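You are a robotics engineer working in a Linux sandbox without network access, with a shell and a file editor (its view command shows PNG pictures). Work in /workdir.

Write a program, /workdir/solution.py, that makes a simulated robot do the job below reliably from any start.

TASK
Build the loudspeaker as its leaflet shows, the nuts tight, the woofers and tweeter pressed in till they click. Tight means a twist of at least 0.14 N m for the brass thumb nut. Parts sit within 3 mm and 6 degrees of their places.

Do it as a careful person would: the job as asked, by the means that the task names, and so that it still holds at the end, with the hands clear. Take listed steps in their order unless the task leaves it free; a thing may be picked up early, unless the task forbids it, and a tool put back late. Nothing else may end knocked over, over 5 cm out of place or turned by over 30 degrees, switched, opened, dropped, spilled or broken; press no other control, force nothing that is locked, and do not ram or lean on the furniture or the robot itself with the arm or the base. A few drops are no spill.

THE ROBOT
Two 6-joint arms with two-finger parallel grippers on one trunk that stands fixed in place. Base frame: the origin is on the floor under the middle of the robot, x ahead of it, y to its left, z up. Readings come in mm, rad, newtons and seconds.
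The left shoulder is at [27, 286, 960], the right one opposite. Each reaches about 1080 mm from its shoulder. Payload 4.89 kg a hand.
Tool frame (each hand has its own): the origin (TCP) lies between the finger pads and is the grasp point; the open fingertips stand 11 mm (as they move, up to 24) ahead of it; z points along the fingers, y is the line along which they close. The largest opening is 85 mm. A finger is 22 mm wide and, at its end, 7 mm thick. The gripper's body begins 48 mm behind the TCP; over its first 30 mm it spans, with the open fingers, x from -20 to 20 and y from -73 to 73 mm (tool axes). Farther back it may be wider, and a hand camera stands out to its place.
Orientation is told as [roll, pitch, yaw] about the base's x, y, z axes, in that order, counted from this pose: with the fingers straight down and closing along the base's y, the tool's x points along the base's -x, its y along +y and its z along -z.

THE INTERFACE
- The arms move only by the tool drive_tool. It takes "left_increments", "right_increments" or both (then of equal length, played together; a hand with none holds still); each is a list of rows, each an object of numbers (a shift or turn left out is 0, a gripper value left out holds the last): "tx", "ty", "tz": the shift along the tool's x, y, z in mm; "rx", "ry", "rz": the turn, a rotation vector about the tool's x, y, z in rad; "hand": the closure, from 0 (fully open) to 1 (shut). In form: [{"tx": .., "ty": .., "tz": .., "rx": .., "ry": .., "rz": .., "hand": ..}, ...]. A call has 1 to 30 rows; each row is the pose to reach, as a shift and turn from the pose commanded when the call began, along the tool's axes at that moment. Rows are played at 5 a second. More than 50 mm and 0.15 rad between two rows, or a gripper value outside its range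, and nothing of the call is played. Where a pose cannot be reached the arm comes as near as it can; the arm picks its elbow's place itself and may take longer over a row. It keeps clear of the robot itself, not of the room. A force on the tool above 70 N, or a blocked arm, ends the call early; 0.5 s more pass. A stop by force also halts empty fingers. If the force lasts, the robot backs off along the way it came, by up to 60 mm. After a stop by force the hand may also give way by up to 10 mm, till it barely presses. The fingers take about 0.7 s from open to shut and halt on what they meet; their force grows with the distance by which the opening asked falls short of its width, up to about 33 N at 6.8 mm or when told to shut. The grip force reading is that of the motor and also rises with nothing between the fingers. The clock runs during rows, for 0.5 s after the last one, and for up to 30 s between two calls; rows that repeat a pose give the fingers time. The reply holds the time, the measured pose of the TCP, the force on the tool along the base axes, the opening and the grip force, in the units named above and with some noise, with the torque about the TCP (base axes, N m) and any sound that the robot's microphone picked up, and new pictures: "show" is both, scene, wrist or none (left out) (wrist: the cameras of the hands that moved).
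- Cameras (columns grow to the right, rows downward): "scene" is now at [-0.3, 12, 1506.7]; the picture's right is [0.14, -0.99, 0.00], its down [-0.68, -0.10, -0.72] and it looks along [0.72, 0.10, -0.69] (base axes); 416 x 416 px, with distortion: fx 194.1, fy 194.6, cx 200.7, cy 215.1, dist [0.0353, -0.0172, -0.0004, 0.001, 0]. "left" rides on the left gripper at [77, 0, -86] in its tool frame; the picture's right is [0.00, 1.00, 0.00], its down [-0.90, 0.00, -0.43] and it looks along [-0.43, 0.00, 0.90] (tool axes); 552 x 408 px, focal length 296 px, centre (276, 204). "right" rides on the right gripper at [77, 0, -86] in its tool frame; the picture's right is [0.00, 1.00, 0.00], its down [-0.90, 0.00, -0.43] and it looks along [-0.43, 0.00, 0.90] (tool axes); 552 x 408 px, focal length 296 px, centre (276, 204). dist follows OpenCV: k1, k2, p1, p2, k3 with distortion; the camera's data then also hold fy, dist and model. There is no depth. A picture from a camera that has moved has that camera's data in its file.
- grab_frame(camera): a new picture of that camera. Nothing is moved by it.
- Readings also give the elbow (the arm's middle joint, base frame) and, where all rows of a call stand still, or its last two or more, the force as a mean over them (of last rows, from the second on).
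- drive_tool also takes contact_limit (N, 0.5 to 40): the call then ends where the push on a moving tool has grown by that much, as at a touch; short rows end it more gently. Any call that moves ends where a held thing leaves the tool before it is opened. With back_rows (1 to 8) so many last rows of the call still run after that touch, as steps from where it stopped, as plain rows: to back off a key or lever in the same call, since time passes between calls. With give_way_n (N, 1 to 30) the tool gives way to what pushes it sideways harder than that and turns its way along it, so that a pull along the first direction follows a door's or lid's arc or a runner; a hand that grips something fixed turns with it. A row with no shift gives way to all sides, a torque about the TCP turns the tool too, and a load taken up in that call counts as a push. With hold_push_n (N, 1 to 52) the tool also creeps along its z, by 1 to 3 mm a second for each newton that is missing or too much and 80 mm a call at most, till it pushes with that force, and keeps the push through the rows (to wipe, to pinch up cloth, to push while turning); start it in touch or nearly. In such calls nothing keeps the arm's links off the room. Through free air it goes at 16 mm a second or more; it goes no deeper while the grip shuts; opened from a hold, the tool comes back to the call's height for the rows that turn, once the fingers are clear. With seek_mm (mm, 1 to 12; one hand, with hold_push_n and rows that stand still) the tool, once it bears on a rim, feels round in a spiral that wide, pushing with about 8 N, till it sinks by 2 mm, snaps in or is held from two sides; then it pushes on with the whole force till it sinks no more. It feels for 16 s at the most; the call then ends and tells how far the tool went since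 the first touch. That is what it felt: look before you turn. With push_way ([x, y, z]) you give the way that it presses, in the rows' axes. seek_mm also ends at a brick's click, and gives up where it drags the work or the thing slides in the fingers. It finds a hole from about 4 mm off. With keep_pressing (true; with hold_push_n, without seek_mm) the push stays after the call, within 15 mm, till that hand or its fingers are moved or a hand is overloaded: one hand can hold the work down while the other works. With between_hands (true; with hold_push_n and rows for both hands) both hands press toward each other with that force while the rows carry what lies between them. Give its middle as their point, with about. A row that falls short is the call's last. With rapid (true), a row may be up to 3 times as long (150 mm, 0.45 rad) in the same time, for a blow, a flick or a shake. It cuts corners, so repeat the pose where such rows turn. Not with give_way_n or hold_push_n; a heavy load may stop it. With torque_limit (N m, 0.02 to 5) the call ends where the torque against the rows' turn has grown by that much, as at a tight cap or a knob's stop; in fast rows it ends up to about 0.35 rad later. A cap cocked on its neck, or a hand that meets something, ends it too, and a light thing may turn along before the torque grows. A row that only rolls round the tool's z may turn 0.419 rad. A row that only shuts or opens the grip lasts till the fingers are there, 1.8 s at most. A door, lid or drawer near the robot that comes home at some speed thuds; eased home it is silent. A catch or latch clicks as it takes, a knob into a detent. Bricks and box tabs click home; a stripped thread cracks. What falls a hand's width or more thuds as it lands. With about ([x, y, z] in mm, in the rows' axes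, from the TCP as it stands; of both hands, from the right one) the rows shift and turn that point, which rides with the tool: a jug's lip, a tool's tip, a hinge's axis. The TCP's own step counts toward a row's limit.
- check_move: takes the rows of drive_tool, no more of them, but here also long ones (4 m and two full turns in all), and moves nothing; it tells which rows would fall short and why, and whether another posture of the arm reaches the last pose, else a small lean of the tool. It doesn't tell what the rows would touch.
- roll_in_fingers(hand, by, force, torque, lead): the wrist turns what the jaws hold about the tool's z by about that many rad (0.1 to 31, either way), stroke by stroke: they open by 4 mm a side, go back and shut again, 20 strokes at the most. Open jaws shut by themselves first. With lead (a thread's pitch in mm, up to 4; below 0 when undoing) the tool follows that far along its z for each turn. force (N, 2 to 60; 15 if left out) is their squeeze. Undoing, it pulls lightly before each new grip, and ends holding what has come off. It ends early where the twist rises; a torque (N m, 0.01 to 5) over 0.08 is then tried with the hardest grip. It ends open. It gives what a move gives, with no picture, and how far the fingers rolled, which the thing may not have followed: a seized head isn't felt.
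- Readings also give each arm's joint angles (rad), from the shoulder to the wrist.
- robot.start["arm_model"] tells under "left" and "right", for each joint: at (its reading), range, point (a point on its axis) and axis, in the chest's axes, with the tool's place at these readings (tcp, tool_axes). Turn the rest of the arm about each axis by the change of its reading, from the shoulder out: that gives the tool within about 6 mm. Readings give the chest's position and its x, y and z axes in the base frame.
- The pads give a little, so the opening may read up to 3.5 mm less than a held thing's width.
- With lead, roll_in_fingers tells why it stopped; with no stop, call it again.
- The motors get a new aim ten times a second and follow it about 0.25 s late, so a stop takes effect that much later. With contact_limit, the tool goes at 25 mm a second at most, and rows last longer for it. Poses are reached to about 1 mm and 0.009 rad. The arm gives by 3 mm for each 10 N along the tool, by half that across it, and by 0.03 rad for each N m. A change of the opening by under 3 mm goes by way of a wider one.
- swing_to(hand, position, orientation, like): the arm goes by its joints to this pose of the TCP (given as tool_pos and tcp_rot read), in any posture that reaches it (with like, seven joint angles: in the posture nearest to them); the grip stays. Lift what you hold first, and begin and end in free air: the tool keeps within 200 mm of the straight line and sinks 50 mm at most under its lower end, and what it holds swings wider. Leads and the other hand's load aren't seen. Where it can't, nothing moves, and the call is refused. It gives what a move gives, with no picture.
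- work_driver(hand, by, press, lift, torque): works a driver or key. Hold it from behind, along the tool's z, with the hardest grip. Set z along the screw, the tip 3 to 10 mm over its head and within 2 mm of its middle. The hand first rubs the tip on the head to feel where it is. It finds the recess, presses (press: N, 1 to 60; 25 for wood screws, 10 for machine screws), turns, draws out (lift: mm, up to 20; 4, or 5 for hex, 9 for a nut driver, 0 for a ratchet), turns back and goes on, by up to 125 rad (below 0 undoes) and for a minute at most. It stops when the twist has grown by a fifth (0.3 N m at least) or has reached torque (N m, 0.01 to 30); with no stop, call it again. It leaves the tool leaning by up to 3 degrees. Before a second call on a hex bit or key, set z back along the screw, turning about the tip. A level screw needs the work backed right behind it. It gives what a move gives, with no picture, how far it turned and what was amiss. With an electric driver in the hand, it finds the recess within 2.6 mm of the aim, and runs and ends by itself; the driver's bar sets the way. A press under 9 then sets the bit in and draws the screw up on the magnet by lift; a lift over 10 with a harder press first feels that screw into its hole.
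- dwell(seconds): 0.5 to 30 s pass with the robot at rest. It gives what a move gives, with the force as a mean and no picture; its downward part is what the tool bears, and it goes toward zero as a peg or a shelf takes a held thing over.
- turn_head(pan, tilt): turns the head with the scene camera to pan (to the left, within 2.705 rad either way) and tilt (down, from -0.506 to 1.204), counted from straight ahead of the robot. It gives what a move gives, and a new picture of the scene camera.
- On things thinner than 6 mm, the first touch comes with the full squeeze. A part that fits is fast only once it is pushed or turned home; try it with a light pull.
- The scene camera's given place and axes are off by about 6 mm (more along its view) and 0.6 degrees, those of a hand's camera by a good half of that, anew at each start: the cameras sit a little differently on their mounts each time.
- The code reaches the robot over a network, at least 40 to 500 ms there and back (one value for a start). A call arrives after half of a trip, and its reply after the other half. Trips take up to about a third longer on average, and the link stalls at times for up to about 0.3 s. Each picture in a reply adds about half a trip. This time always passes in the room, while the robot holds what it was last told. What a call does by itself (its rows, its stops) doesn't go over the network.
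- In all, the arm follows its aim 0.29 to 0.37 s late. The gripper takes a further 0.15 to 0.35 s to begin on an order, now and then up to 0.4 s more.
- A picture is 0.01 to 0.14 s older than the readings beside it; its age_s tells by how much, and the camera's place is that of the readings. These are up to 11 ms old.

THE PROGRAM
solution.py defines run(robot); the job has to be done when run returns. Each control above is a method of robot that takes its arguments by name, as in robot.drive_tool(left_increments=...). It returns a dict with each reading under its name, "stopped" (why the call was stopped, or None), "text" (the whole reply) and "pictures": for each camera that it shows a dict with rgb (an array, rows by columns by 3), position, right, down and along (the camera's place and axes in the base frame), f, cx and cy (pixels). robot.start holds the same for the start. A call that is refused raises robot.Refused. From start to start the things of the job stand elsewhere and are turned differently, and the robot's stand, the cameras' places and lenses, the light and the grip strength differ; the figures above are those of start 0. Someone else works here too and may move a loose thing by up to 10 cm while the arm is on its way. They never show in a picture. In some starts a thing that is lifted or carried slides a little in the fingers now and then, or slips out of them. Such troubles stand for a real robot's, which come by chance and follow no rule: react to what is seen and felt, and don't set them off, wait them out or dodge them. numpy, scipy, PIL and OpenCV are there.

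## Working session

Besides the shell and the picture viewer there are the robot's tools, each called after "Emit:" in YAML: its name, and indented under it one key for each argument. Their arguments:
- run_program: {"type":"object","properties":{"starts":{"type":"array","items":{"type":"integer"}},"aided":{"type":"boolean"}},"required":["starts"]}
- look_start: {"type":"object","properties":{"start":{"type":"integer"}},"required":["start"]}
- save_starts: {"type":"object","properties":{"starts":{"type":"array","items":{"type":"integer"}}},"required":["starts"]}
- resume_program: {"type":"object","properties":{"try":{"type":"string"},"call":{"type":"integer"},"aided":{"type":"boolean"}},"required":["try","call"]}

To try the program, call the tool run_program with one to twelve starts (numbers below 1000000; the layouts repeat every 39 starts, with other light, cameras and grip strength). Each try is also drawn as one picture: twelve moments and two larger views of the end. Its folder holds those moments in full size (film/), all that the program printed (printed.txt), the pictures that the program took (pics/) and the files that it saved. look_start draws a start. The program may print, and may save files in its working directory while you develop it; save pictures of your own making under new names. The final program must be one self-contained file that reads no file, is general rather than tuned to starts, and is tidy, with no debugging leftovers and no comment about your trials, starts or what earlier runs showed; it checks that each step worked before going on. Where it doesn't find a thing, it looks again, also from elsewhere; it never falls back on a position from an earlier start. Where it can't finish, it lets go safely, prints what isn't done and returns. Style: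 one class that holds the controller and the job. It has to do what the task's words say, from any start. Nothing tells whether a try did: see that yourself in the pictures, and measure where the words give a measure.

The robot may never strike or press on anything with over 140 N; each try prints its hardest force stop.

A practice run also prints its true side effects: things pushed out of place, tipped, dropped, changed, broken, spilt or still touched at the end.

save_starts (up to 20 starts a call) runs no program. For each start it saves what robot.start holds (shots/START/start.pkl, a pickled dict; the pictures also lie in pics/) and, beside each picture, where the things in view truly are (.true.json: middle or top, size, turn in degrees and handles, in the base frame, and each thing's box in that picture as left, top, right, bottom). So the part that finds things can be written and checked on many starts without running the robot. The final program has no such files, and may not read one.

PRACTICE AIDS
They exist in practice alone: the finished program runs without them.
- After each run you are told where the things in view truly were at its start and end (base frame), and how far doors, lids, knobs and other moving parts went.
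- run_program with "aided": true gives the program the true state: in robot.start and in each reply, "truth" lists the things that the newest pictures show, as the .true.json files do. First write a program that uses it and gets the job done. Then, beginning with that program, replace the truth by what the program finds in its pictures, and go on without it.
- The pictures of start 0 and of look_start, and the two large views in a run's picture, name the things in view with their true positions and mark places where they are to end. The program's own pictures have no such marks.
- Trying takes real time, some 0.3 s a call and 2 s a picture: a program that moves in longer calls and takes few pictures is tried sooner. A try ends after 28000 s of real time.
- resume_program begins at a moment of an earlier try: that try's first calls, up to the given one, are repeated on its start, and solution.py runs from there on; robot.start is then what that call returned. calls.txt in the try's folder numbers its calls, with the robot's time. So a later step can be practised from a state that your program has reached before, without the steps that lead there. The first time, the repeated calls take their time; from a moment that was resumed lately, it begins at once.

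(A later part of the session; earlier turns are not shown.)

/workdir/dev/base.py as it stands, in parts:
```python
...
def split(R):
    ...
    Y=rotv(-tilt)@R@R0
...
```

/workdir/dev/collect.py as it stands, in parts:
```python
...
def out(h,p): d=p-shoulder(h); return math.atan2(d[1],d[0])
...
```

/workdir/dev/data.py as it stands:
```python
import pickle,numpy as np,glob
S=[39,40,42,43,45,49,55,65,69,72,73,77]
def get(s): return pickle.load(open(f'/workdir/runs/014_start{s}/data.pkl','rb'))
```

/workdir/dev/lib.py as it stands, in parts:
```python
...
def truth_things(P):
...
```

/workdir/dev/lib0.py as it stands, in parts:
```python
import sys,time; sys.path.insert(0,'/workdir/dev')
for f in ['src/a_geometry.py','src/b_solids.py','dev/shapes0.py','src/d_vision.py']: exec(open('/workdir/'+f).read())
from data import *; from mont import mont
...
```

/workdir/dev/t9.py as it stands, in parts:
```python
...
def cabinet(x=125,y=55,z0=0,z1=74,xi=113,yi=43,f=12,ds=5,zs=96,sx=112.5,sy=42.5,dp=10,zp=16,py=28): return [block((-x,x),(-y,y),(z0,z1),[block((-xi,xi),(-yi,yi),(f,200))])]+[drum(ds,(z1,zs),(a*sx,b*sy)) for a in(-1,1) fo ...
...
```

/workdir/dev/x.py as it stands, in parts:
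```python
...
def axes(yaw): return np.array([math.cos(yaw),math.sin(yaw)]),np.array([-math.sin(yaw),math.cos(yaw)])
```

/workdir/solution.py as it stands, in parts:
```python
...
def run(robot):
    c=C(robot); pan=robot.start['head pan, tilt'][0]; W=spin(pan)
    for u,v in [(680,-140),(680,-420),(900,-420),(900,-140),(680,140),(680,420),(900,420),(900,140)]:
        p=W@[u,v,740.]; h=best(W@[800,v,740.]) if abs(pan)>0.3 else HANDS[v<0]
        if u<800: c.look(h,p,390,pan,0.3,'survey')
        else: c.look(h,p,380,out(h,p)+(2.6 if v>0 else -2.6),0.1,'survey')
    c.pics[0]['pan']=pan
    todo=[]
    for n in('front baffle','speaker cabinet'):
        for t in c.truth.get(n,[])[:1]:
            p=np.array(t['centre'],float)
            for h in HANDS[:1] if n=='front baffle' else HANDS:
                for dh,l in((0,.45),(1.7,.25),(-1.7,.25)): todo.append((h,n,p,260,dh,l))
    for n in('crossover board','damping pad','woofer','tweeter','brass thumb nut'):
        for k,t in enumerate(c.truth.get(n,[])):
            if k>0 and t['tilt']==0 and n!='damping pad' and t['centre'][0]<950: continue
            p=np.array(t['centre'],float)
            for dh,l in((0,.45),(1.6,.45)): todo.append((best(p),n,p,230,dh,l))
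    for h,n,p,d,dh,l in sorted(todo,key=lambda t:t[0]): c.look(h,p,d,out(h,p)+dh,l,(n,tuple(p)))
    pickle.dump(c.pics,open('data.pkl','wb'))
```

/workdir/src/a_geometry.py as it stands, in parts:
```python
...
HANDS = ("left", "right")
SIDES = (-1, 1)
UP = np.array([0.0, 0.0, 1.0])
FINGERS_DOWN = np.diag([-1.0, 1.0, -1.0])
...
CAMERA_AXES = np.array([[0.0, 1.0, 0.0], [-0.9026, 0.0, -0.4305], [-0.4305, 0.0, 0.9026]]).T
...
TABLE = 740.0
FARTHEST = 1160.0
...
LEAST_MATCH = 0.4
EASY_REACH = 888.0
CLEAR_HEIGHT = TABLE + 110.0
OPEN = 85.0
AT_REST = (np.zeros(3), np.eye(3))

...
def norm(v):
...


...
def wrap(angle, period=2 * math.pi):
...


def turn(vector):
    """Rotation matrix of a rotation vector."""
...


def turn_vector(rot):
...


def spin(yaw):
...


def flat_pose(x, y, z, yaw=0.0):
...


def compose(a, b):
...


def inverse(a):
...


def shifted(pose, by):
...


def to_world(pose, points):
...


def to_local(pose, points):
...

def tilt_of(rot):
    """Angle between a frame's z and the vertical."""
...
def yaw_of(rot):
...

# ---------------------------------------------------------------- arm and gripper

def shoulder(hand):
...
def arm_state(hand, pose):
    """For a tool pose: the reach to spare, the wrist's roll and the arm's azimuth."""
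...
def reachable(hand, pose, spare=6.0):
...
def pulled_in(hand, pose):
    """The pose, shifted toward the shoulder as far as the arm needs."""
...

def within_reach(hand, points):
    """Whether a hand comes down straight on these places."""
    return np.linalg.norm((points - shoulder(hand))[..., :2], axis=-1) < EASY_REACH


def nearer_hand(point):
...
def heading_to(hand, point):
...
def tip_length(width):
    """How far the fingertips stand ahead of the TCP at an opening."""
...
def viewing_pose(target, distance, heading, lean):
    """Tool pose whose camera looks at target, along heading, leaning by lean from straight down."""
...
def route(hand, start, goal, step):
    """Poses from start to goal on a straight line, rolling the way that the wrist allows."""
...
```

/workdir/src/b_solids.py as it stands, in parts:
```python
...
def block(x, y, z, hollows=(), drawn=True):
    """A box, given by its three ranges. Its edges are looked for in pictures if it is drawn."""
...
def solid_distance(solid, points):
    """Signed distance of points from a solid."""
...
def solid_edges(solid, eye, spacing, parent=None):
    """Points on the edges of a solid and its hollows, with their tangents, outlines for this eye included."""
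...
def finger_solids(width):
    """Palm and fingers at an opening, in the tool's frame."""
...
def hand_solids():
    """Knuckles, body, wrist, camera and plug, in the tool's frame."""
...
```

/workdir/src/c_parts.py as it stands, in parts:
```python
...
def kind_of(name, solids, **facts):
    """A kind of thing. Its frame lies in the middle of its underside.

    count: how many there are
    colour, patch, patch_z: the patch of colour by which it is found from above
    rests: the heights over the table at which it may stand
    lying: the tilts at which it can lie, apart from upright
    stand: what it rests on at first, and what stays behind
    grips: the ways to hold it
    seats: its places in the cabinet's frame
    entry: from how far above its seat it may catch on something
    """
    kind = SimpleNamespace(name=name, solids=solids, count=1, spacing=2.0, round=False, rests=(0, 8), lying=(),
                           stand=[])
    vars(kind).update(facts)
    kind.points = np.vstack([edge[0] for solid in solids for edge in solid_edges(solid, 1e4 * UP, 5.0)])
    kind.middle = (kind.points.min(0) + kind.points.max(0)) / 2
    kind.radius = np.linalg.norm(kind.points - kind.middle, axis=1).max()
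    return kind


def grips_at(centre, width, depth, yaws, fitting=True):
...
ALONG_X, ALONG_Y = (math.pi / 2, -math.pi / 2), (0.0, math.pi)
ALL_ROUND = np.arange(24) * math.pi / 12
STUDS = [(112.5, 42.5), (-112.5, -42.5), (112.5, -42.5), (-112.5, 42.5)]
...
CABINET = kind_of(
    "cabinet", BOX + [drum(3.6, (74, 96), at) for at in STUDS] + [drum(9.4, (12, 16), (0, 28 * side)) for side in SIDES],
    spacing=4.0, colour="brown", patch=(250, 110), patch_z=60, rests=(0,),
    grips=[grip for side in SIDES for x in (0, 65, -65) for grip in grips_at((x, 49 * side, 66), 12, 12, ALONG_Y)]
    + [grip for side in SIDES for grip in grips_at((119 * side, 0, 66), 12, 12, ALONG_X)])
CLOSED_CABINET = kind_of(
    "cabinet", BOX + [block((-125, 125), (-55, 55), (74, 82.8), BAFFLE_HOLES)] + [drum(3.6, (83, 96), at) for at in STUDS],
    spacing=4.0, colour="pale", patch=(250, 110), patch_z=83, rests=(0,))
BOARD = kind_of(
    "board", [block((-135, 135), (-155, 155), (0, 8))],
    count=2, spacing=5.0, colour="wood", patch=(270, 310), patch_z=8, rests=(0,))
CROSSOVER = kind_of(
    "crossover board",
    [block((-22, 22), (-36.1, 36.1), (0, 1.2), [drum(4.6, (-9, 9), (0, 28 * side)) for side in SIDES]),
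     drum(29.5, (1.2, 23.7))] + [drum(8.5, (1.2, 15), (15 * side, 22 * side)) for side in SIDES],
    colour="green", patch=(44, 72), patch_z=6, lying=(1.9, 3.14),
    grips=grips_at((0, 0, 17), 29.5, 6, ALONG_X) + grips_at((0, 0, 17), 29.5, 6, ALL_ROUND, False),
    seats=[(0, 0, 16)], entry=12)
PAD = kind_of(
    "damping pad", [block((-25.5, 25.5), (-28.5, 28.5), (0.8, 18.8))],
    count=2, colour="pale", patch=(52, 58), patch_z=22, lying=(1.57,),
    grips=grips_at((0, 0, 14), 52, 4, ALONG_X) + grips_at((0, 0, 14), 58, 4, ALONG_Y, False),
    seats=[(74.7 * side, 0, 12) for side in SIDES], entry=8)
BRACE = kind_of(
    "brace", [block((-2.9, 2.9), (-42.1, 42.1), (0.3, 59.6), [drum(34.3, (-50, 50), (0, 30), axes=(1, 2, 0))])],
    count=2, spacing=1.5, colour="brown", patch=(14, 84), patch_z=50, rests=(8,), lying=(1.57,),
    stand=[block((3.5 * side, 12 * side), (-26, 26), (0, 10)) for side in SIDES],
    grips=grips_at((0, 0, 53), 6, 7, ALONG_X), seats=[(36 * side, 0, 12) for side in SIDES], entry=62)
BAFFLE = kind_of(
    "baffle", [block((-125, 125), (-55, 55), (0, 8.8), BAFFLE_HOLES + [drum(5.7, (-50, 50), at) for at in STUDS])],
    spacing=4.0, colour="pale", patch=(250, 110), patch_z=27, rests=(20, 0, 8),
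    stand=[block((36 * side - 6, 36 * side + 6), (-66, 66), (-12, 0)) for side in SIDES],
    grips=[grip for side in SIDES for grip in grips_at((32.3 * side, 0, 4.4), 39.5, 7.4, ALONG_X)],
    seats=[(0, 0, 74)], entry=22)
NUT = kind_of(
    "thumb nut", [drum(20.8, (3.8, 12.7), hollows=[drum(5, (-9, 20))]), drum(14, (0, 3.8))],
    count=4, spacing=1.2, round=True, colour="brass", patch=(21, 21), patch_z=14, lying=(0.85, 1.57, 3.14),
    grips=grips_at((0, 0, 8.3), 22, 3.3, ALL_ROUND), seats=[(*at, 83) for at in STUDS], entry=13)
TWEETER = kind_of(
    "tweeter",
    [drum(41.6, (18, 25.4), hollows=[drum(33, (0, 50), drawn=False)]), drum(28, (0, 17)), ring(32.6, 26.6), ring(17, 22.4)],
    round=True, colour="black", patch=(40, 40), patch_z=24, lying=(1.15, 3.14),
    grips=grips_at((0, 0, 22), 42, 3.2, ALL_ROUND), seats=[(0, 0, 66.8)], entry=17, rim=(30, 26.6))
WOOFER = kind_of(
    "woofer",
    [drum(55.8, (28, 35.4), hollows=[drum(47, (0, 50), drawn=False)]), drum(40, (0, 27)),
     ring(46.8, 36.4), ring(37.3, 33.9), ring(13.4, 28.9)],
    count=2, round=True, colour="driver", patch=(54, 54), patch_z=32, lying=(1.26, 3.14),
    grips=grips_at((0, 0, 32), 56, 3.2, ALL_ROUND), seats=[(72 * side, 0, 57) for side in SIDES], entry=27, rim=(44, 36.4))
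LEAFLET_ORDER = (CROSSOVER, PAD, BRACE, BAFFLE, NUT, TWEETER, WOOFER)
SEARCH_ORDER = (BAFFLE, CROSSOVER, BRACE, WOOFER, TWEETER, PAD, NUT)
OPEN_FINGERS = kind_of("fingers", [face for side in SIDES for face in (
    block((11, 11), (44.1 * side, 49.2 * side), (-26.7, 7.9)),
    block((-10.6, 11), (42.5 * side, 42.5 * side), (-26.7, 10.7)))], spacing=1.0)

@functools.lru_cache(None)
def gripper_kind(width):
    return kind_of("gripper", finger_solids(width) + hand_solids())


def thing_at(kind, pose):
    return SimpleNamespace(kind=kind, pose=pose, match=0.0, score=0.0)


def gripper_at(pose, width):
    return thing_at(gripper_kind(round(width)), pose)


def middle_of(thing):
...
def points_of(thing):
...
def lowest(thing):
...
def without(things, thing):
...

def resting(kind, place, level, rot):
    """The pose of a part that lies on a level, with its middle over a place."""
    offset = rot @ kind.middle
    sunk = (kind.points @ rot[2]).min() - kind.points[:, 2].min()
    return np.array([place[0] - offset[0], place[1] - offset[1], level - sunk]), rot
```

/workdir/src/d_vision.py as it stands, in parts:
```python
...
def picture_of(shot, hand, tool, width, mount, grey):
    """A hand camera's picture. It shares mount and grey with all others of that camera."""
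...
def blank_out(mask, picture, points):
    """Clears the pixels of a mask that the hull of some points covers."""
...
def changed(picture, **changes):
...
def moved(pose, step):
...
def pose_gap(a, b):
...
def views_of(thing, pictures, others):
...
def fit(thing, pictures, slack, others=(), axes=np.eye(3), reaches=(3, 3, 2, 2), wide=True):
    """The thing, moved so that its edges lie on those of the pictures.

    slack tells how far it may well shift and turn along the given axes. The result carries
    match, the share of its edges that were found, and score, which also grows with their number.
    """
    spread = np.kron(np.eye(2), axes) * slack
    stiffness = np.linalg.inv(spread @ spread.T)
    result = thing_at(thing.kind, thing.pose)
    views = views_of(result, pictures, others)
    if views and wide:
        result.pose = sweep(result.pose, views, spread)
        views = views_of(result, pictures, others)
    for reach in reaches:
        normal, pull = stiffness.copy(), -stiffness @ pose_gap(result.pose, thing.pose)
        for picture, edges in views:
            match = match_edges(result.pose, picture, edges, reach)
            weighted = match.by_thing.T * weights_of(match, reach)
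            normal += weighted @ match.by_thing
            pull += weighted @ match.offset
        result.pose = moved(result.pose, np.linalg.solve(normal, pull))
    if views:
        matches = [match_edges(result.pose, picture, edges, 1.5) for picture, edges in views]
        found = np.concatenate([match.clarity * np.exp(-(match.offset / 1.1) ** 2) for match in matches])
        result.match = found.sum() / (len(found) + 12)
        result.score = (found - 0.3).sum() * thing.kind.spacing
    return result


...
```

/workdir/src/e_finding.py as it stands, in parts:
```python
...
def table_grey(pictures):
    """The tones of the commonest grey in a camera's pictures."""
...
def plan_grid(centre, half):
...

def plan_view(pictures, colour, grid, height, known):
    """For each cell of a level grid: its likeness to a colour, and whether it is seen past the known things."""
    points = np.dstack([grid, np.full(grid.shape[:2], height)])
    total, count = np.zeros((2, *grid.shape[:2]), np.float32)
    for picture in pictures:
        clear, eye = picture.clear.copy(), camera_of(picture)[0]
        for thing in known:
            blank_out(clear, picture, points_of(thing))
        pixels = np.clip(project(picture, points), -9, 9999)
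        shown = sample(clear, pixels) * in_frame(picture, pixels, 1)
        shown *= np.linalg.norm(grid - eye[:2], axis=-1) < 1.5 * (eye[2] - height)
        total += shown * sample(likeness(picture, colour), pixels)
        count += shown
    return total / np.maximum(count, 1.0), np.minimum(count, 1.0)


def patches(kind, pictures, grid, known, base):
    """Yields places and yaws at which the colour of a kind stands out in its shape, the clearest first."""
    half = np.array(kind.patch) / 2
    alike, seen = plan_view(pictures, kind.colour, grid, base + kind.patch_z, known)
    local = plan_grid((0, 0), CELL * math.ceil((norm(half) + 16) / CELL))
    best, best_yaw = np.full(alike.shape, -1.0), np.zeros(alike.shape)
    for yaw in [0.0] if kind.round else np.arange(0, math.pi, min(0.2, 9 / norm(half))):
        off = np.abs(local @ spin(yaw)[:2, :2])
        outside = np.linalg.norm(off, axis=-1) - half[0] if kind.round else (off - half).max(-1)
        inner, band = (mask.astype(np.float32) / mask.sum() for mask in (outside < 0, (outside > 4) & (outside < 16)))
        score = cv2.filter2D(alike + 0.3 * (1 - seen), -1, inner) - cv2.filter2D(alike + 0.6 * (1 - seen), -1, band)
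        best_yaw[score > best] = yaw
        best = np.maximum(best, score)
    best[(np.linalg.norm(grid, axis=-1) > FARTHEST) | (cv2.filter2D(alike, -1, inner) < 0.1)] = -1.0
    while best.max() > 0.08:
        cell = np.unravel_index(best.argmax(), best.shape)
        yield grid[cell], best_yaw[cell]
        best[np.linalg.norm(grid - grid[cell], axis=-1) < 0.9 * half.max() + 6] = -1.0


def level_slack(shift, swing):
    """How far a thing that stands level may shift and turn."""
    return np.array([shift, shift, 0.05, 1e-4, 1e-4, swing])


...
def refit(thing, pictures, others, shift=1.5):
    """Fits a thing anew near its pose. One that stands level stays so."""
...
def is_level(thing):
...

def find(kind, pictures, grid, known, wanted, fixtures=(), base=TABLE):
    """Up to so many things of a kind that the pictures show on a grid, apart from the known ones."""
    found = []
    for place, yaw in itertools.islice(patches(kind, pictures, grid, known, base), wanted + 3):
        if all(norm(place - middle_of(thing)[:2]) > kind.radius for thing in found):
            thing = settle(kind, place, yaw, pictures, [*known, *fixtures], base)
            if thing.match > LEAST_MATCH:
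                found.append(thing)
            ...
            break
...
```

View /workdir/v/b.png

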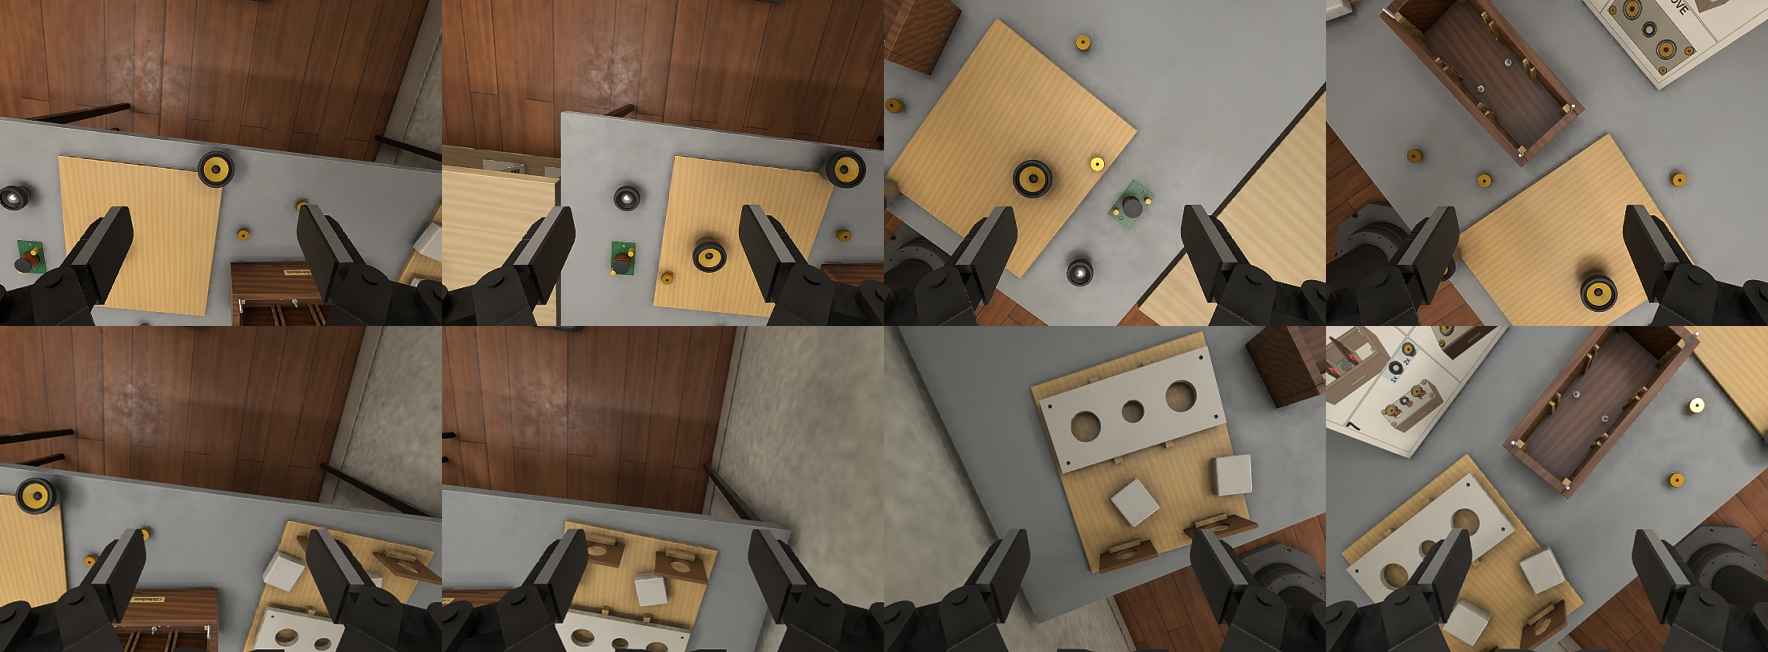

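View /workdir/runs/014_start39/film.png

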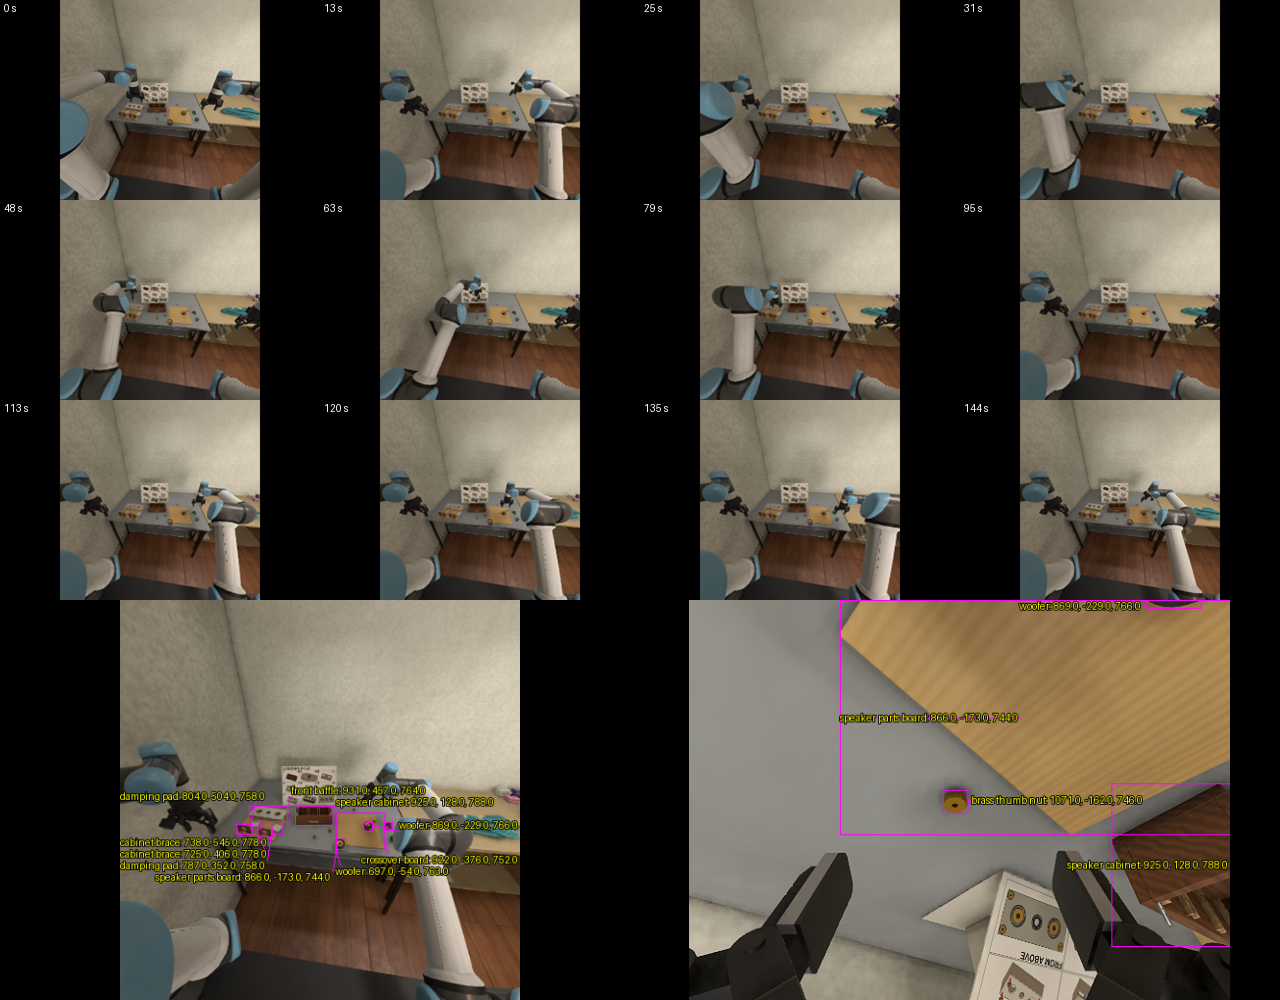

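```bash
cd /workdir; python - <<'E'
import re
p='src/c_parts.py'; s=open(p).read()
s=s.replace('''    entry: from how far above its seat it may catch on something
    """
    kind = SimpleNamespace(name=name, solids=solids, count=1, spacing=2.0, round=False, rests=(0, 8), lying=(),
                           stand=[])
    vars(kind).update(facts)
    kind.points = np.vstack([edge[0] for solid in solids for edge in solid_edges(solid, 1e4 * UP, 5.0)])
    kind.middle = (kind.points.min(0) + kind.points.max(0)) / 2
''','''    entry: from how far above its seat it may catch on something
    proud: how far above its seat it rests until it is turned or pressed home
    lean: how far it is tipped on its inner edge when let go, so that the hand clears the wall
    rim: the opening at which the fingertips meet its rim, and the rim's height
    """
    kind = SimpleNamespace(name=name, solids=solids, count=1, spacing=2.0, round=False, rests=(0, 8), lying=(),
                           stand=None, proud=0.0, lean=0.0, rim=None)
    vars(kind).update(facts)
    kind.points = np.vstack([edge[0] for solid in solids for edge in solid_edges(solid, 1e4 * UP, 5.0)])
    kind.middle, kind.half = (kind.points.min(0) + kind.points.max(0)) / 2, np.ptp(kind.points, axis=0) / 2
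''')
s=s.replace('''stand=[block((3.5 * side, 12 * side), (-26, 26), (0, 10)) for side in SIDES],''','''stand=kind_of("holder", [block((3.5 * side, 12 * side), (-26, 26), (0, 10)) for side in SIDES]),''')
s=s.replace('''stand=[block((36 * side - 6, 36 * side + 6), (-66, 66), (-12, 0)) for side in SIDES],''','''stand=kind_of("rails", [block((30 * side, 42 * side), (-66, 66), (-12, 0)) for side in SIDES]),''')
s=s.replace("for side in SIDES], entry=8)","for side in SIDES], entry=8, lean=0.25)")
s=s.replace("for at in STUDS], entry=13)","for at in STUDS], entry=13, proud=6.0)")
s=s.replace("entry=17, rim=(30, 26.6))","entry=17, proud=1.0, rim=(30, 26.6))")
s=s.replace("for side in SIDES], entry=27, rim=(44, 36.4))","for side in SIDES], entry=27, proud=1.0,\n    rim=(44, 36.4))")
open(p,'w').write(s)
E
cat > src/f_planning.py <<'E'


# ---------------------------------------------------------------- planning

def gap(a, b):
    """The least distance between two things, counted up to 15 mm."""
    least = 15.0
    for one, other in ((a, b), (b, a)):
        points = to_local(one.pose, points_of(other))
        points = points[np.all(np.abs(points - one.kind.middle) < one.kind.half + least, axis=1)]
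        if len(points):
            least = min(least, *(solid_distance(solid, points).min() for solid in one.kind.solids))
    return least


def room_for(poses, width, things):
    """How near the gripper comes to any of the things on its way through some poses."""
    return min((gap(gripper_at(pose, width), thing) for pose in poses for thing in things), default=15.0)


def above_ground(thing, boards):
    return min([lowest(thing) - TABLE] + [gap(thing, board) for board in boards])


def backed_off(pose, distance):
    return shifted(pose, -distance * pose[1][:, 2])


def way_out(pose):
    """The poses through which the hand leaves a grip: back along its axis, then up."""
    return [pose, backed_off(pose, HOVER / 2)] + [shifted(backed_off(pose, HOVER), rise * UP) for rise in (0, 25, 50)]


def outside(things, places):
    """How far places lie outside the outline that spans some things, seen from above."""
    sides = ConvexHull(np.vstack([points_of(thing)[:, :2] for thing in things])).equations
    return (places[..., :2] @ sides[:, :2].T + sides[:, 2]).max(-1)


def cheapest(options, extra_cost):
    """The (cost, option) pair whose cost and extra cost add up to least. An infinite extra cost rules one out."""
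    best_cost, best = math.inf, None
    for cost, option in sorted(options, key=lambda pair: pair[0]):
        if cost >= best_cost:
            break
        cost += extra_cost(option)
        if cost < best_cost:
            best_cost, best = cost, option
    return best


def crowding(room, least):
    """The cost of having little room."""
    return math.inf if room < least else max(0.0, 8.0 - room) / 4


def strain(hand, pose):
    """The cost of a tool pose for an arm. A small roll keeps the camera on the robot's side."""
    reach, roll, _ = arm_state(hand, pose)
    return 0.1 * roll ** 2 + max(0.0, 25.0 - reach) / 50 if reachable(hand, pose) else math.inf


def hold_of(grip, pitch=0.0):
    """The tool's pose in the frame of the thing that it grips."""
    rot = spin(grip.yaw) @ turn([0.0, pitch, 0.0]) @ FINGERS_DOWN
    return grip.centre + (grip.depth - tip_length(grip.width)) * rot[:, 2], rot


def seated(kind, cabinet, seat):
    return thing_at(kind, compose(cabinet.pose, flat_pose(*seat)))


def seat_tools(hand, kind, hold, cabinet, seat):
    """The tool poses, each with its cost, in which a hand can bring a part to a seat."""
    edge = np.array([-np.sign(seat[0]) * kind.half[0], 0.0, 0.0])
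    tipped = turn([0.0, -np.sign(seat[0]) * kind.lean, 0.0])
    pose = compose(seated(kind, cabinet, seat).pose, (edge - tipped @ edge, tipped))
    tools = [compose(pose, compose(flat_pose(0, 0, 0, yaw), hold)) for yaw in (ALL_ROUND if kind.round else ALONG_Y)]
    return [(strain(hand, tool), tool) for tool in tools
            if reachable(hand, tool) and reachable(hand, shifted(tool, (kind.entry + 10) * UP))]


def plan_grasp(thing, obstacles, boards, serves):
    """The best way to take a part, or None. serves tells whether a hand with a hold could seat it at once."""
    options = []
    for hand, grip, pitch in itertools.product(HANDS, thing.kind.grips, PITCHES):
        tool = compose(thing.pose, hold_of(grip, pitch))
        tilt = tilt_of(tool[1] @ FINGERS_DOWN)
        if tilt > STEEPEST or not reachable(hand, tool) or not reachable(hand, backed_off(tool, HOVER)):
            continue
        direct = grip.fitting and pitch == 0 and tilt < 0.35 and serves(hand, hold_of(grip))
        cost = strain(hand, tool) + 2 * abs(tool[1][2, 1]) + (0 if direct else 4 + 2 * math.hypot(tilt, pitch))
        options += [(cost + rise / 3 + (14 - play) / 12,
                     SimpleNamespace(hand=hand, tool=shifted(tool, rise * UP), width=grip.width,
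                                     opening=grip.width + play, direct=direct))
                    for rise in (0.0, 1.5, 3.0) for play in (14, 8)]

    def extra_cost(grasp):
        if min(above_ground(gripper_at(grasp.tool, width), boards) for width in (grasp.width, grasp.opening)) < 0.8:
            return math.inf
        if room_for([grasp.tool], grasp.opening, [thing]) < 1.0:
            return math.inf
        return crowding(room_for(way_out(grasp.tool), grasp.opening, obstacles), 1.0)

    return cheapest(options, extra_cost)


def free_spots(kind, boards, obstacles, keep_out):
    """Level places (x, y, z) with room for a part, and how much room each has."""
    places = plan_grid((boards[0].pose[0] + boards[-1].pose[0]) / 2, 600)[::4, ::4].reshape(-1, 2)
    radius = norm(kind.half[:1 if kind.round else 2])
    off_boards = np.array([outside([board], places) for board in boards])
    room = np.min([outside([thing], places) for thing in obstacles] + [outside(keep_out, places)], axis=0) - radius
    free = (outside(boards, places) < -radius) & np.all(np.abs(off_boards) > radius + 6, axis=0) & (room > 18)
    levels = np.where(off_boards.min(0) < 0, TABLE + 2 * BOARD.half[2], TABLE)
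    return np.column_stack([places, levels])[free], room[free]


def slid(pose, shift, swing, share=1.0):
    return pose[0] + share * np.append(shift, 0.0), spin(share * swing) @ pose[1]


def footprint_gaps(places, rot, points):
    """For each place of the cabinet, how far each point lies from its footprint."""
    off = np.abs((points[None, :, :2] - places[:, None]) @ rot[:2, :2]) - CABINET.half[:2]
    return np.linalg.norm(np.maximum(off, 0.0), axis=-1)


def reach_cost(places, rot, parts):
    """For each place of the cabinet, about how many parts would have to change hands on their way to it."""
    cost = np.zeros(len(places))
    for kind in LEAFLET_ORDER:
        for seat in kind.seats:
            sites = np.column_stack([places, np.zeros(len(places))]) + rot @ seat
            reached = np.array([within_reach(hand, sites) for hand in HANDS])
            cost += 50 * ~reached.any(0)
            for part in (part for part in parts if part.kind is kind):
                taken = np.array([within_reach(hand, middle_of(part), -25) for hand in HANDS])
                taken[HANDS.index(nearer_hand(middle_of(part)))] = True
                cost += (20 if kind.stand else 1) / kind.count * ~reached[taken].any(0)
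    return cost


def plan_slide(cabinet, boards, parts):
    """Where the cabinet had best stand, how a hand slides it there, and which parts are in the way."""
    start, rot = cabinet.pose[0][:2], cabinet.pose[1]
    shifts = plan_grid((0, 0), 240)[::5, ::5].reshape(-1, 2)
    edges = np.vstack([points_of(board)[::3] for board in boards])
    edges = edges[np.linalg.norm(edges[:, :2] - start, axis=1) < 400]
    margin = min(8.0, footprint_gaps(start[None], rot, edges).min() - 0.5)
    middles, radii = np.array([middle_of(part) for part in parts]), np.array([part.kind.radius for part in parts])
    fixed = np.array([part.kind.stand is not None for part in parts])
    options = [(reach_cost(start[None], rot, parts)[0], None)]
    for swing in np.arange(-10, 11) * 0.15:
        corners = CABINET.half[:2] * list(itertools.product(SIDES, SIDES)) @ (spin(swing) @ rot)[:2, :2].T
        ways = shifts[outside([cabinet, *boards], start + shifts[:, None] + corners).max(1) < 20]
        blocking = np.zeros((len(ways), len(parts)), bool)
        for share in np.linspace(1.0, 0.125, 8):
            places, turned = start + share * ways, spin(share * swing) @ rot
            blocking |= (footprint_gaps(places, turned, middles) < radii + 15) & ~fixed
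            clear = footprint_gaps(places, turned, edges).min(1, initial=99) > max(margin * share, 0.1)
            ways, blocking = ways[clear], blocking[clear]
        costs = (reach_cost(start + ways, spin(swing) @ rot, parts) + blocking.sum(1)
                 + 1.2 + np.linalg.norm(ways, axis=1) / 300 + abs(swing) / 2)
        options += [(cost, SimpleNamespace(shift=way, swing=swing, blocking=list(itertools.compress(parts, mask))))
                    for cost, way, mask in zip(costs, ways, blocking)]

    def extra_cost(slide):
        if slide is None:
            return 0.0
        count = math.ceil(max(norm(slide.shift) / 10, abs(slide.swing) / 0.05, 1))
        slide.poses = [slid(cabinet.pose, slide.shift, slide.swing, k / count) for k in range(count + 1)]
        holds = [(max(strain(hand, compose(pose, hold_of(grip))) for pose in slide.poses) + norm(grip.centre[:2]) / 100,
                  (hand, hold_of(grip))) for hand in HANDS for grip in CABINET.grips]
        cost, (slide.hand, slide.hold) = min(holds, key=lambda pair: pair[0])
        return 0.0 if cost < math.inf else cost

    return cheapest(options, extra_cost)
E
python - <<'E'
p='/workdir/src/a_geometry.py'; s=open(p).read()
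s=s.replace('''def within_reach(hand, points):
    """Whether a hand comes down straight on these places."""
    return np.linalg.norm((points - shoulder(hand))[..., :2], axis=-1) < EASY_REACH''','''def within_reach(hand, points, spare=0.0):
    """Whether a hand comes down straight on these places."""
    return np.linalg.norm((points - shoulder(hand))[..., :2], axis=-1) < EASY_REACH - spare''')
s=s.replace('''OPEN = 85.0
''','''HOVER = 40.0
STEEPEST = 0.95
PITCHES = np.arange(-6, 7) * 0.15
OPEN = 85.0
''')
open(p,'w').write(s)
E
cat > dev/t20.py <<'E'
from lib import *
import json
cab=thing_at(CABINET,flat_pose(750,0,740,-1.57)); xo=seated(CROSSOVER,cab,CROSSOVER.seats[0])
for lean in (0.15,0.2,0.25,0.3,0.35,0.4):
    PAD.lean=lean
    c,tool=min(seat_tools('left',PAD,hold_of(PAD.grips[0]),cab,PAD.seats[0]),key=lambda p:p[0])
    print(lean,[round(room_for([tool],w,[cab]),1) for w in (52,56,58,60)],round(room_for([tool],58,[xo]),1),[round(room_for([shifted(tool,z*UP)],52,[cab]),1) for z in (10,20,40,60)],[round(room_for([backed_off(tool,z)],58,[cab,xo]),1) for z in (10,20,40,60)])
E
cd dev; OMP_NUM_THREADS=1 python t20.py; cat ../shots/0/pics/000_scene.true.json | head -c 900
```

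```text
0.15 [np.float64(-1.7), np.float64(-0.9), np.float64(-1.8), np.float64(-2.7)] 10.8 [np.float64(1.0), np.float64(1.0), np.float64(2.7), 15.0] [np.float64(-0.3), np.float64(1.2), np.float64(4.2), 15.0]
0.2 [np.float64(1.8), np.float64(0.5), np.float64(-0.4), np.float64(-1.3)] 9.6 [np.float64(2.3), np.float64(2.3), np.float64(5.4), 15.0] [np.float64(1.6), np.float64(3.6), np.float64(7.6), 15.0]
0.25 [np.float64(3.8), np.float64(2.0), np.float64(1.2), np.float64(0.3)] 8.4 [np.float64(3.8), np.float64(3.8), np.float64(8.4), 15.0] [np.float64(3.6), np.float64(6.1), np.float64(11.1), 15.0]
0.3 [np.float64(5.4), np.float64(3.7), np.float64(2.9), np.float64(2.1)] 6.9 [np.float64(5.4), np.float64(5.4), np.float64(10.8), 15.0] [np.float64(5.8), np.float64(6.7), np.float64(14.7), 15.0]
0.35 [np.float64(6.8), np.float64(5.6), np.float64(4.8), np.float64(4.0)] 5.1 [np.float64(7.1), np.float64(7.1), np.float64(12.5), 15.0] [np.float64(5.1), np.float64(5.1), 15.0, 15.0]
0.4 [np.float64(6.3), np.float64(6.3), np.float64(6.3), np.float64(6.0)] 3.1 [np.float64(9.1), np.float64(9.1), np.float64(14.0), 15.0] [np.float64(3.1), np.float64(3.1), 15.0, 15.0]
{"time_s": 0.0, "things": [{"name": "speaker cabinet", "centre": [924.0, 128.0, 788.0], "size": [250.0, 110.0, 96.0], "yaw": -82.0, "tilt": 0, "foot_top_z": [740.0, 836.0], "box": [183, 185, 225, 208]}, {"name": "cabinet brace", "centre": [738.0, 545.0, 778.0], "size": [6.0, 85.0, 60.0], "yaw": -5.0, "tilt": 0, "foot_top_z": [748.0, 808.0], "box": [118, 205, 134, 216]}, {"name": "cabinet brace", "centre": [725.0, 406.0, 778.0], "size": [6.0, 85.0, 60.0], "yaw": -5.0, "tilt": 0, "foot_top_z": [748.0, 808.0], "box": [141, 209, 157, 220]}, {"name": "crossover board", "centre": [922.0, -375.0, 752.0], "size": [44.0, 72.0, 24.0], "yaw": 92.0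, "tilt": 0, "foot_top_z": [740.0, 764.0], "box": [283, 206, 293, 215]}, {"name": "damping pad", "centre": [804.0, 504.0, 758.0], "size": [52.0, 58.0, 20.0], "yaw": 106.0, "tilt": 0, "foot_top_z": [748.0, 768.0], "box": [133, 202, 144, 211]}, {"name": "dam
```

```bash
cd /workdir; python - <<'E'
p='src/c_parts.py'; s=open(p).read()
s=s.replace("entry=8, lean=0.25)","entry=62, lean=0.3)").replace("seats=[(0, 0, 16)], entry=12)","seats=[(0, 0, 16)], entry=58)")
s=s.replace('''@functools.lru_cache(None)
def gripper_kind(width):
    return kind_of("gripper", finger_solids(width) + hand_solids())


def thing_at(kind, pose):
    return SimpleNamespace(kind=kind, pose=pose, match=0.0, score=0.0)


def gripper_at(pose, width):
    return thing_at(gripper_kind(round(width)), pose)
''','''@functools.lru_cache(None)
def gripper_kind(width, whole):
    return kind_of("gripper", finger_solids(width) + (hand_solids() if whole else []))


def thing_at(kind, pose):
    return SimpleNamespace(kind=kind, pose=pose, seen=0, match=0.0, score=0.0)


def gripper_at(pose, width, whole=True):
    return thing_at(gripper_kind(round(width), whole), pose)
''')
s=s.replace('''def resting(kind''','''def of_kind(things, kind):
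    return [thing for thing in things if thing.kind is kind]


def outside(things, places):
    """How far places lie outside the outline that spans some things, seen from above."""
    sides = ConvexHull(np.vstack([points_of(thing)[:, :2] for thing in things])).equations
    return functools.reduce(np.maximum, (places[..., :2] @ side[:2] + side[2] for side in sides))


def resting(kind''')
open(p,'w').write(s)

p='src/f_planning.py'; s=open(p).read()
a=s.index('def outside('); b=s.index('def cheapest(')
s=s[:a]+s[b:]
s=s.replace("for part in (part for part in parts if part.kind is kind):","for part in of_kind(parts, kind):")
s=s.replace('''def free_spots(kind, boards, obstacles, keep_out):
    """Level places (x, y, z) with room for a part, and how much room each has."""
    places = plan_grid((boards[0].pose[0] + boards[-1].pose[0]) / 2, 600)[::4, ::4].reshape(-1, 2)
    radius = norm(kind.half[:1 if kind.round else 2])
    off_boards = np.array([outside([board], places) for board in boards])
    room = np.min([outside([thing], places) for thing in obstacles] + [outside(keep_out, places)], axis=0) - radius
''','''def free_spots(kind, boards, obstacles, keep_out):
    """Level places (x, y, z) with room for a part, and how much room each has."""
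    places = plan_grid((boards[0].pose[0] + boards[1].pose[0]) / 2, 600)[::4, ::4].reshape(-1, 2)
    radius = norm(kind.half[:1 if kind.round else 2])
    off_boards = np.array([outside([board], places) for board in boards])
    room = np.min([outside([thing], places) for thing in obstacles] + [outside(keep_out, places)], axis=0) - radius
''')
open(p,'w').write(s)

p='src/d_vision.py'; s=open(p).read()
s=s.replace('''    slack tells how far it may well shift and turn along the given axes. The result carries
    match, the share of its edges that were found, and score, which also grows with their number.''','''    slack tells how far it may well shift and turn along the given axes. The result carries seen,
    the number of edge points in view, match, the share of them that was found, and score, which grows with both.''')
s=s.replace('''        result.match = found.sum()''','''        result.seen = len(found)
        result.match = found.sum()''')
open(p,'w').write(s)

p='src/e_finding.py'; s=open(p).read()
s=s.replace('''def plan_view(pictures''','''def region_round(centre, half, bounds=(), margin=0.0):
    """A square grid, and which of its cells are searched: those within a margin of the outline of bounds."""
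    grid = plan_grid(centre, half)
    searched = np.linalg.norm(grid, axis=-1) < FARTHEST
    return grid, searched & (outside(bounds, grid) < margin) if bounds else searched


def plan_view(pictures''')
s=s.replace('''def patches(kind, pictures, grid, known, base):
    """Yields places and yaws at which the colour of a kind stands out in its shape, the clearest first."""
''','''def patches(kind, pictures, region, known, base):
    """Yields places and yaws at which the colour of a kind stands out in its shape, the clearest first."""
    grid, searched = region
''')
s=s.replace("best[(np.linalg.norm(grid, axis=-1) > FARTHEST) | (cv2","best[~searched | (cv2")
s=s.replace("def find(kind, pictures, grid,","def find(kind, pictures, region,").replace("show on a grid","show in a region").replace("patches(kind, pictures, grid, known, base), wanted","patches(kind, pictures, region, known, base), wanted")
s=s.replace("np.array([shift, shift, 0.05, 1e-4, 1e-4, swing])","np.array([shift, shift, 0.01, 1e-4, 1e-4, swing])")
open(p,'w').write(s)

p='src/a_geometry.py'; s=open(p).read()
s=s.replace('''OPEN = 85.0
''','''OPEN = 85.0
PARKED = {"left": (400.0, 520.0, 1100.0), "right": (400.0, -520.0, 1100.0)}
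NUDGES = [(0, 0, 0)] + [(size * x, size * y, 0) for size in (0.7, 1.5) for x, y in ((1, 0), (-1, 0), (0, 1), (0, -1))]
NUT_PITCH = 0.8
NUT_TORQUE = 0.2
''')
s=s.replace('''# ---------------------------------------------------------------- arm and gripper
''','''def row_of(step):
    """A row of drive_tool for a pose in the tool's frame."""
    return dict(zip(("tx", "ty", "tz", "rx", "ry", "rz"), map(float, [*step[0], *turn_vector(step[1])])))


# ---------------------------------------------------------------- arm and gripper
''')
open(p,'w').write(s)
E
cat > src/g_builder.py <<'E'


# ---------------------------------------------------------------- the job

class SpeakerBuilder:
    """Drives the robot through the job. One hand works while the other is parked.

    A step that goes wrong raises RuntimeError; persist then clears the hand, looks round and tries anew.
    """

    def __init__(self, robot):
        self.robot = robot
        self.readings = dict(robot.start)
        self.facing = robot.start["head pan, tilt"][0]
        self.sounds = []
        self.hand = HANDS[0]
        self.load = None
        self.mounts = {hand: np.zeros(6) for hand in HANDS}
        self.greys = {hand: np.zeros(3) for hand in HANDS}
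        self.cabinet = None
        self.boards, self.stands, self.loose = [], [], []
        self.filled = []

    # ------------------------------------------------------------ what is known

    @property
    def tool(self):
        rot = Rotation.from_euler("xyz", self.readings[f"{self.hand}_tcp_rot"]).as_matrix()
        return np.array(self.readings[f"{self.hand}_tool_pos"], float), rot @ FINGERS_DOWN

    @property
    def width(self):
        return self.readings[f"{self.hand}_grip_width"]

    def carried(self, tool):
        """The load as it is with the tool in a pose."""
        return thing_at(self.load.kind, compose(tool, inverse(self.load.hold)))

    def fitted(self):
        return [seated(kind, self.cabinet, seat) for kind, seat in self.filled]

    def empty_seats(self, kind):
        return [seat for seat in kind.seats if all(seat is not other for _, other in self.filled)]

    def missing(self, kind):
        """How many parts of a kind are neither fitted nor known to lie somewhere."""
        return len(self.empty_seats(kind)) - len(of_kind(self.loose, kind))

    def obstacles(self, but=None):
        return without([self.cabinet, *self.fitted(), *self.loose, *self.stands], but)

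    # ------------------------------------------------------------ moving

    def command(self, control, **arguments):
        try:
            reply = control(**arguments)
        except self.robot.Refused as refusal:
            raise RuntimeError(f"the robot refused: {refusal}") from refusal
        self.readings.update(reply)
        self.sounds += re.findall("snap|pop", " ".join(re.findall("heard: (.*)", reply["text"])))
        if self.load and self.width < self.load.width - 3.5:
            name, self.load = self.load.kind.name, None
            raise RuntimeError(f"the {name} slipped out of the fingers")
        return reply

    def play(self, rows, **options):
        return self.command(self.robot.drive_tool, **{f"{self.hand}_increments": rows}, **options)["stopped"]

    def drive(self, poses, **options):
        """Takes the tool through some poses, and tells why it stopped early, if it did."""
        for first in range(0, len(poses), 24):
            here = inverse(self.tool)
            stopped = self.play([row_of(compose(here, pose)) for pose in poses[first:first + 24]], **options)
            if stopped:
                return stopped
        return None

    def follow(self, poses, exact=False):
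        """A move through free air. An exact one is corrected until the readings agree with its last pose."""
        stopped = self.drive(poses + poses[-1:])
        for _ in range(3 if exact else 0):
            error = pose_gap(self.tool, poses[-1])
            if stopped or norm(error[:3]) > 8 or (norm(error[:3]) < 0.3 and norm(error[3:]) < 0.003):
                break
            stopped = self.drive(poses[-1:] * 2)
        if stopped or norm(self.tool[0] - poses[-1][0]) > 8:
            raise RuntimeError(f"the {self.hand} arm did not get where it was sent ({stopped})")

    def move(self, goal, step=12.0, exact=False):
        self.follow(route(self.hand, self.tool, goal, step), exact)

    def feel(self, goal, limit, step=2.5):
        """Creeps toward a pose until the push has grown by limit."""
        self.drive(route(self.hand, self.tool, goal, step) + [goal], contact_limit=limit)

    def set_width(self, width):
        self.play([{"hand": float(np.clip(1 - width / OPEN, 0, 1))}] * 2)

    def headroom(self, pose):
        """How far the hand and its load are above the height at which they pass over everything."""
        things = [gripper_at(pose, 0)] + ([self.carried(pose)] if self.load else [])
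        return min(map(lowest, things)) - CLEAR_HEIGHT

    def raised(self, pose):
        return pulled_in(self.hand, shifted(pose, max(0.0, -self.headroom(pose)) * UP))

    def travel(self, goal, exact=False):
        """Goes up, across and down to a pose."""
        start, end = self.raised(self.tool), self.raised(goal)
        across = [self.raised(pose) for pose in route(self.hand, start, end, 36)]
        self.follow(route(self.hand, self.tool, start, 24) + across + route(self.hand, end, goal, 24), exact)

    def withdraw(self, distance=HOVER):
        tool = self.tool
        self.follow([pulled_in(self.hand, backed_off(tool, back)) if back > 15 else backed_off(tool, back)
                     for back in (3, *np.linspace(8, distance, math.ceil(distance / 12)))])

    def park(self):
        self.travel((np.array(PARKED[self.hand]), FINGERS_DOWN))

    def use(self, hand):
        if hand != self.hand:
            self.park()
            self.hand = hand

    # ------------------------------------------------------------ looking

    def shoot(self):
        shot = self.command(self.robot.grab_frame, camera=self.hand)["pictures"][self.hand]
        picture = picture_of(shot, self.hand, self.tool, self.width, self.mounts[self.hand], self.greys[self.hand])
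        if self.load:
            blank_out(picture.clear, picture, points_of(self.carried(self.tool)))
        return picture

    def look(self, target, distance, swings=(-0.8, 0.8), lean=0.45):
        """Pictures of a place, one for each swing from the arm's own heading, as near to that as the arm gets."""
        def barred(view):
            pose = viewing_pose(target, *view)
            return 0.0 if reachable(self.hand, pose, 10) and self.headroom(pose) >= 0 else math.inf

        if not self.load and self.width < OPEN - 2:
            self.set_width(OPEN)
        pictures = []
        for swing in swings:
            heading = heading_to(self.hand, target) + swing
            view = cheapest([(abs(aside) + 2 * abs(tip - lean) + back / 150, (distance + back, heading + aside, tip))
                             for aside in np.arange(-6, 7) * 0.2 for tip in np.arange(0.05, 1.0, 0.1)
                             for back in (0, 30, 60, 120, 200, 300)], barred)
            if view:
                self.travel(viewing_pose(target, *view))
                pictures.append(self.shoot())
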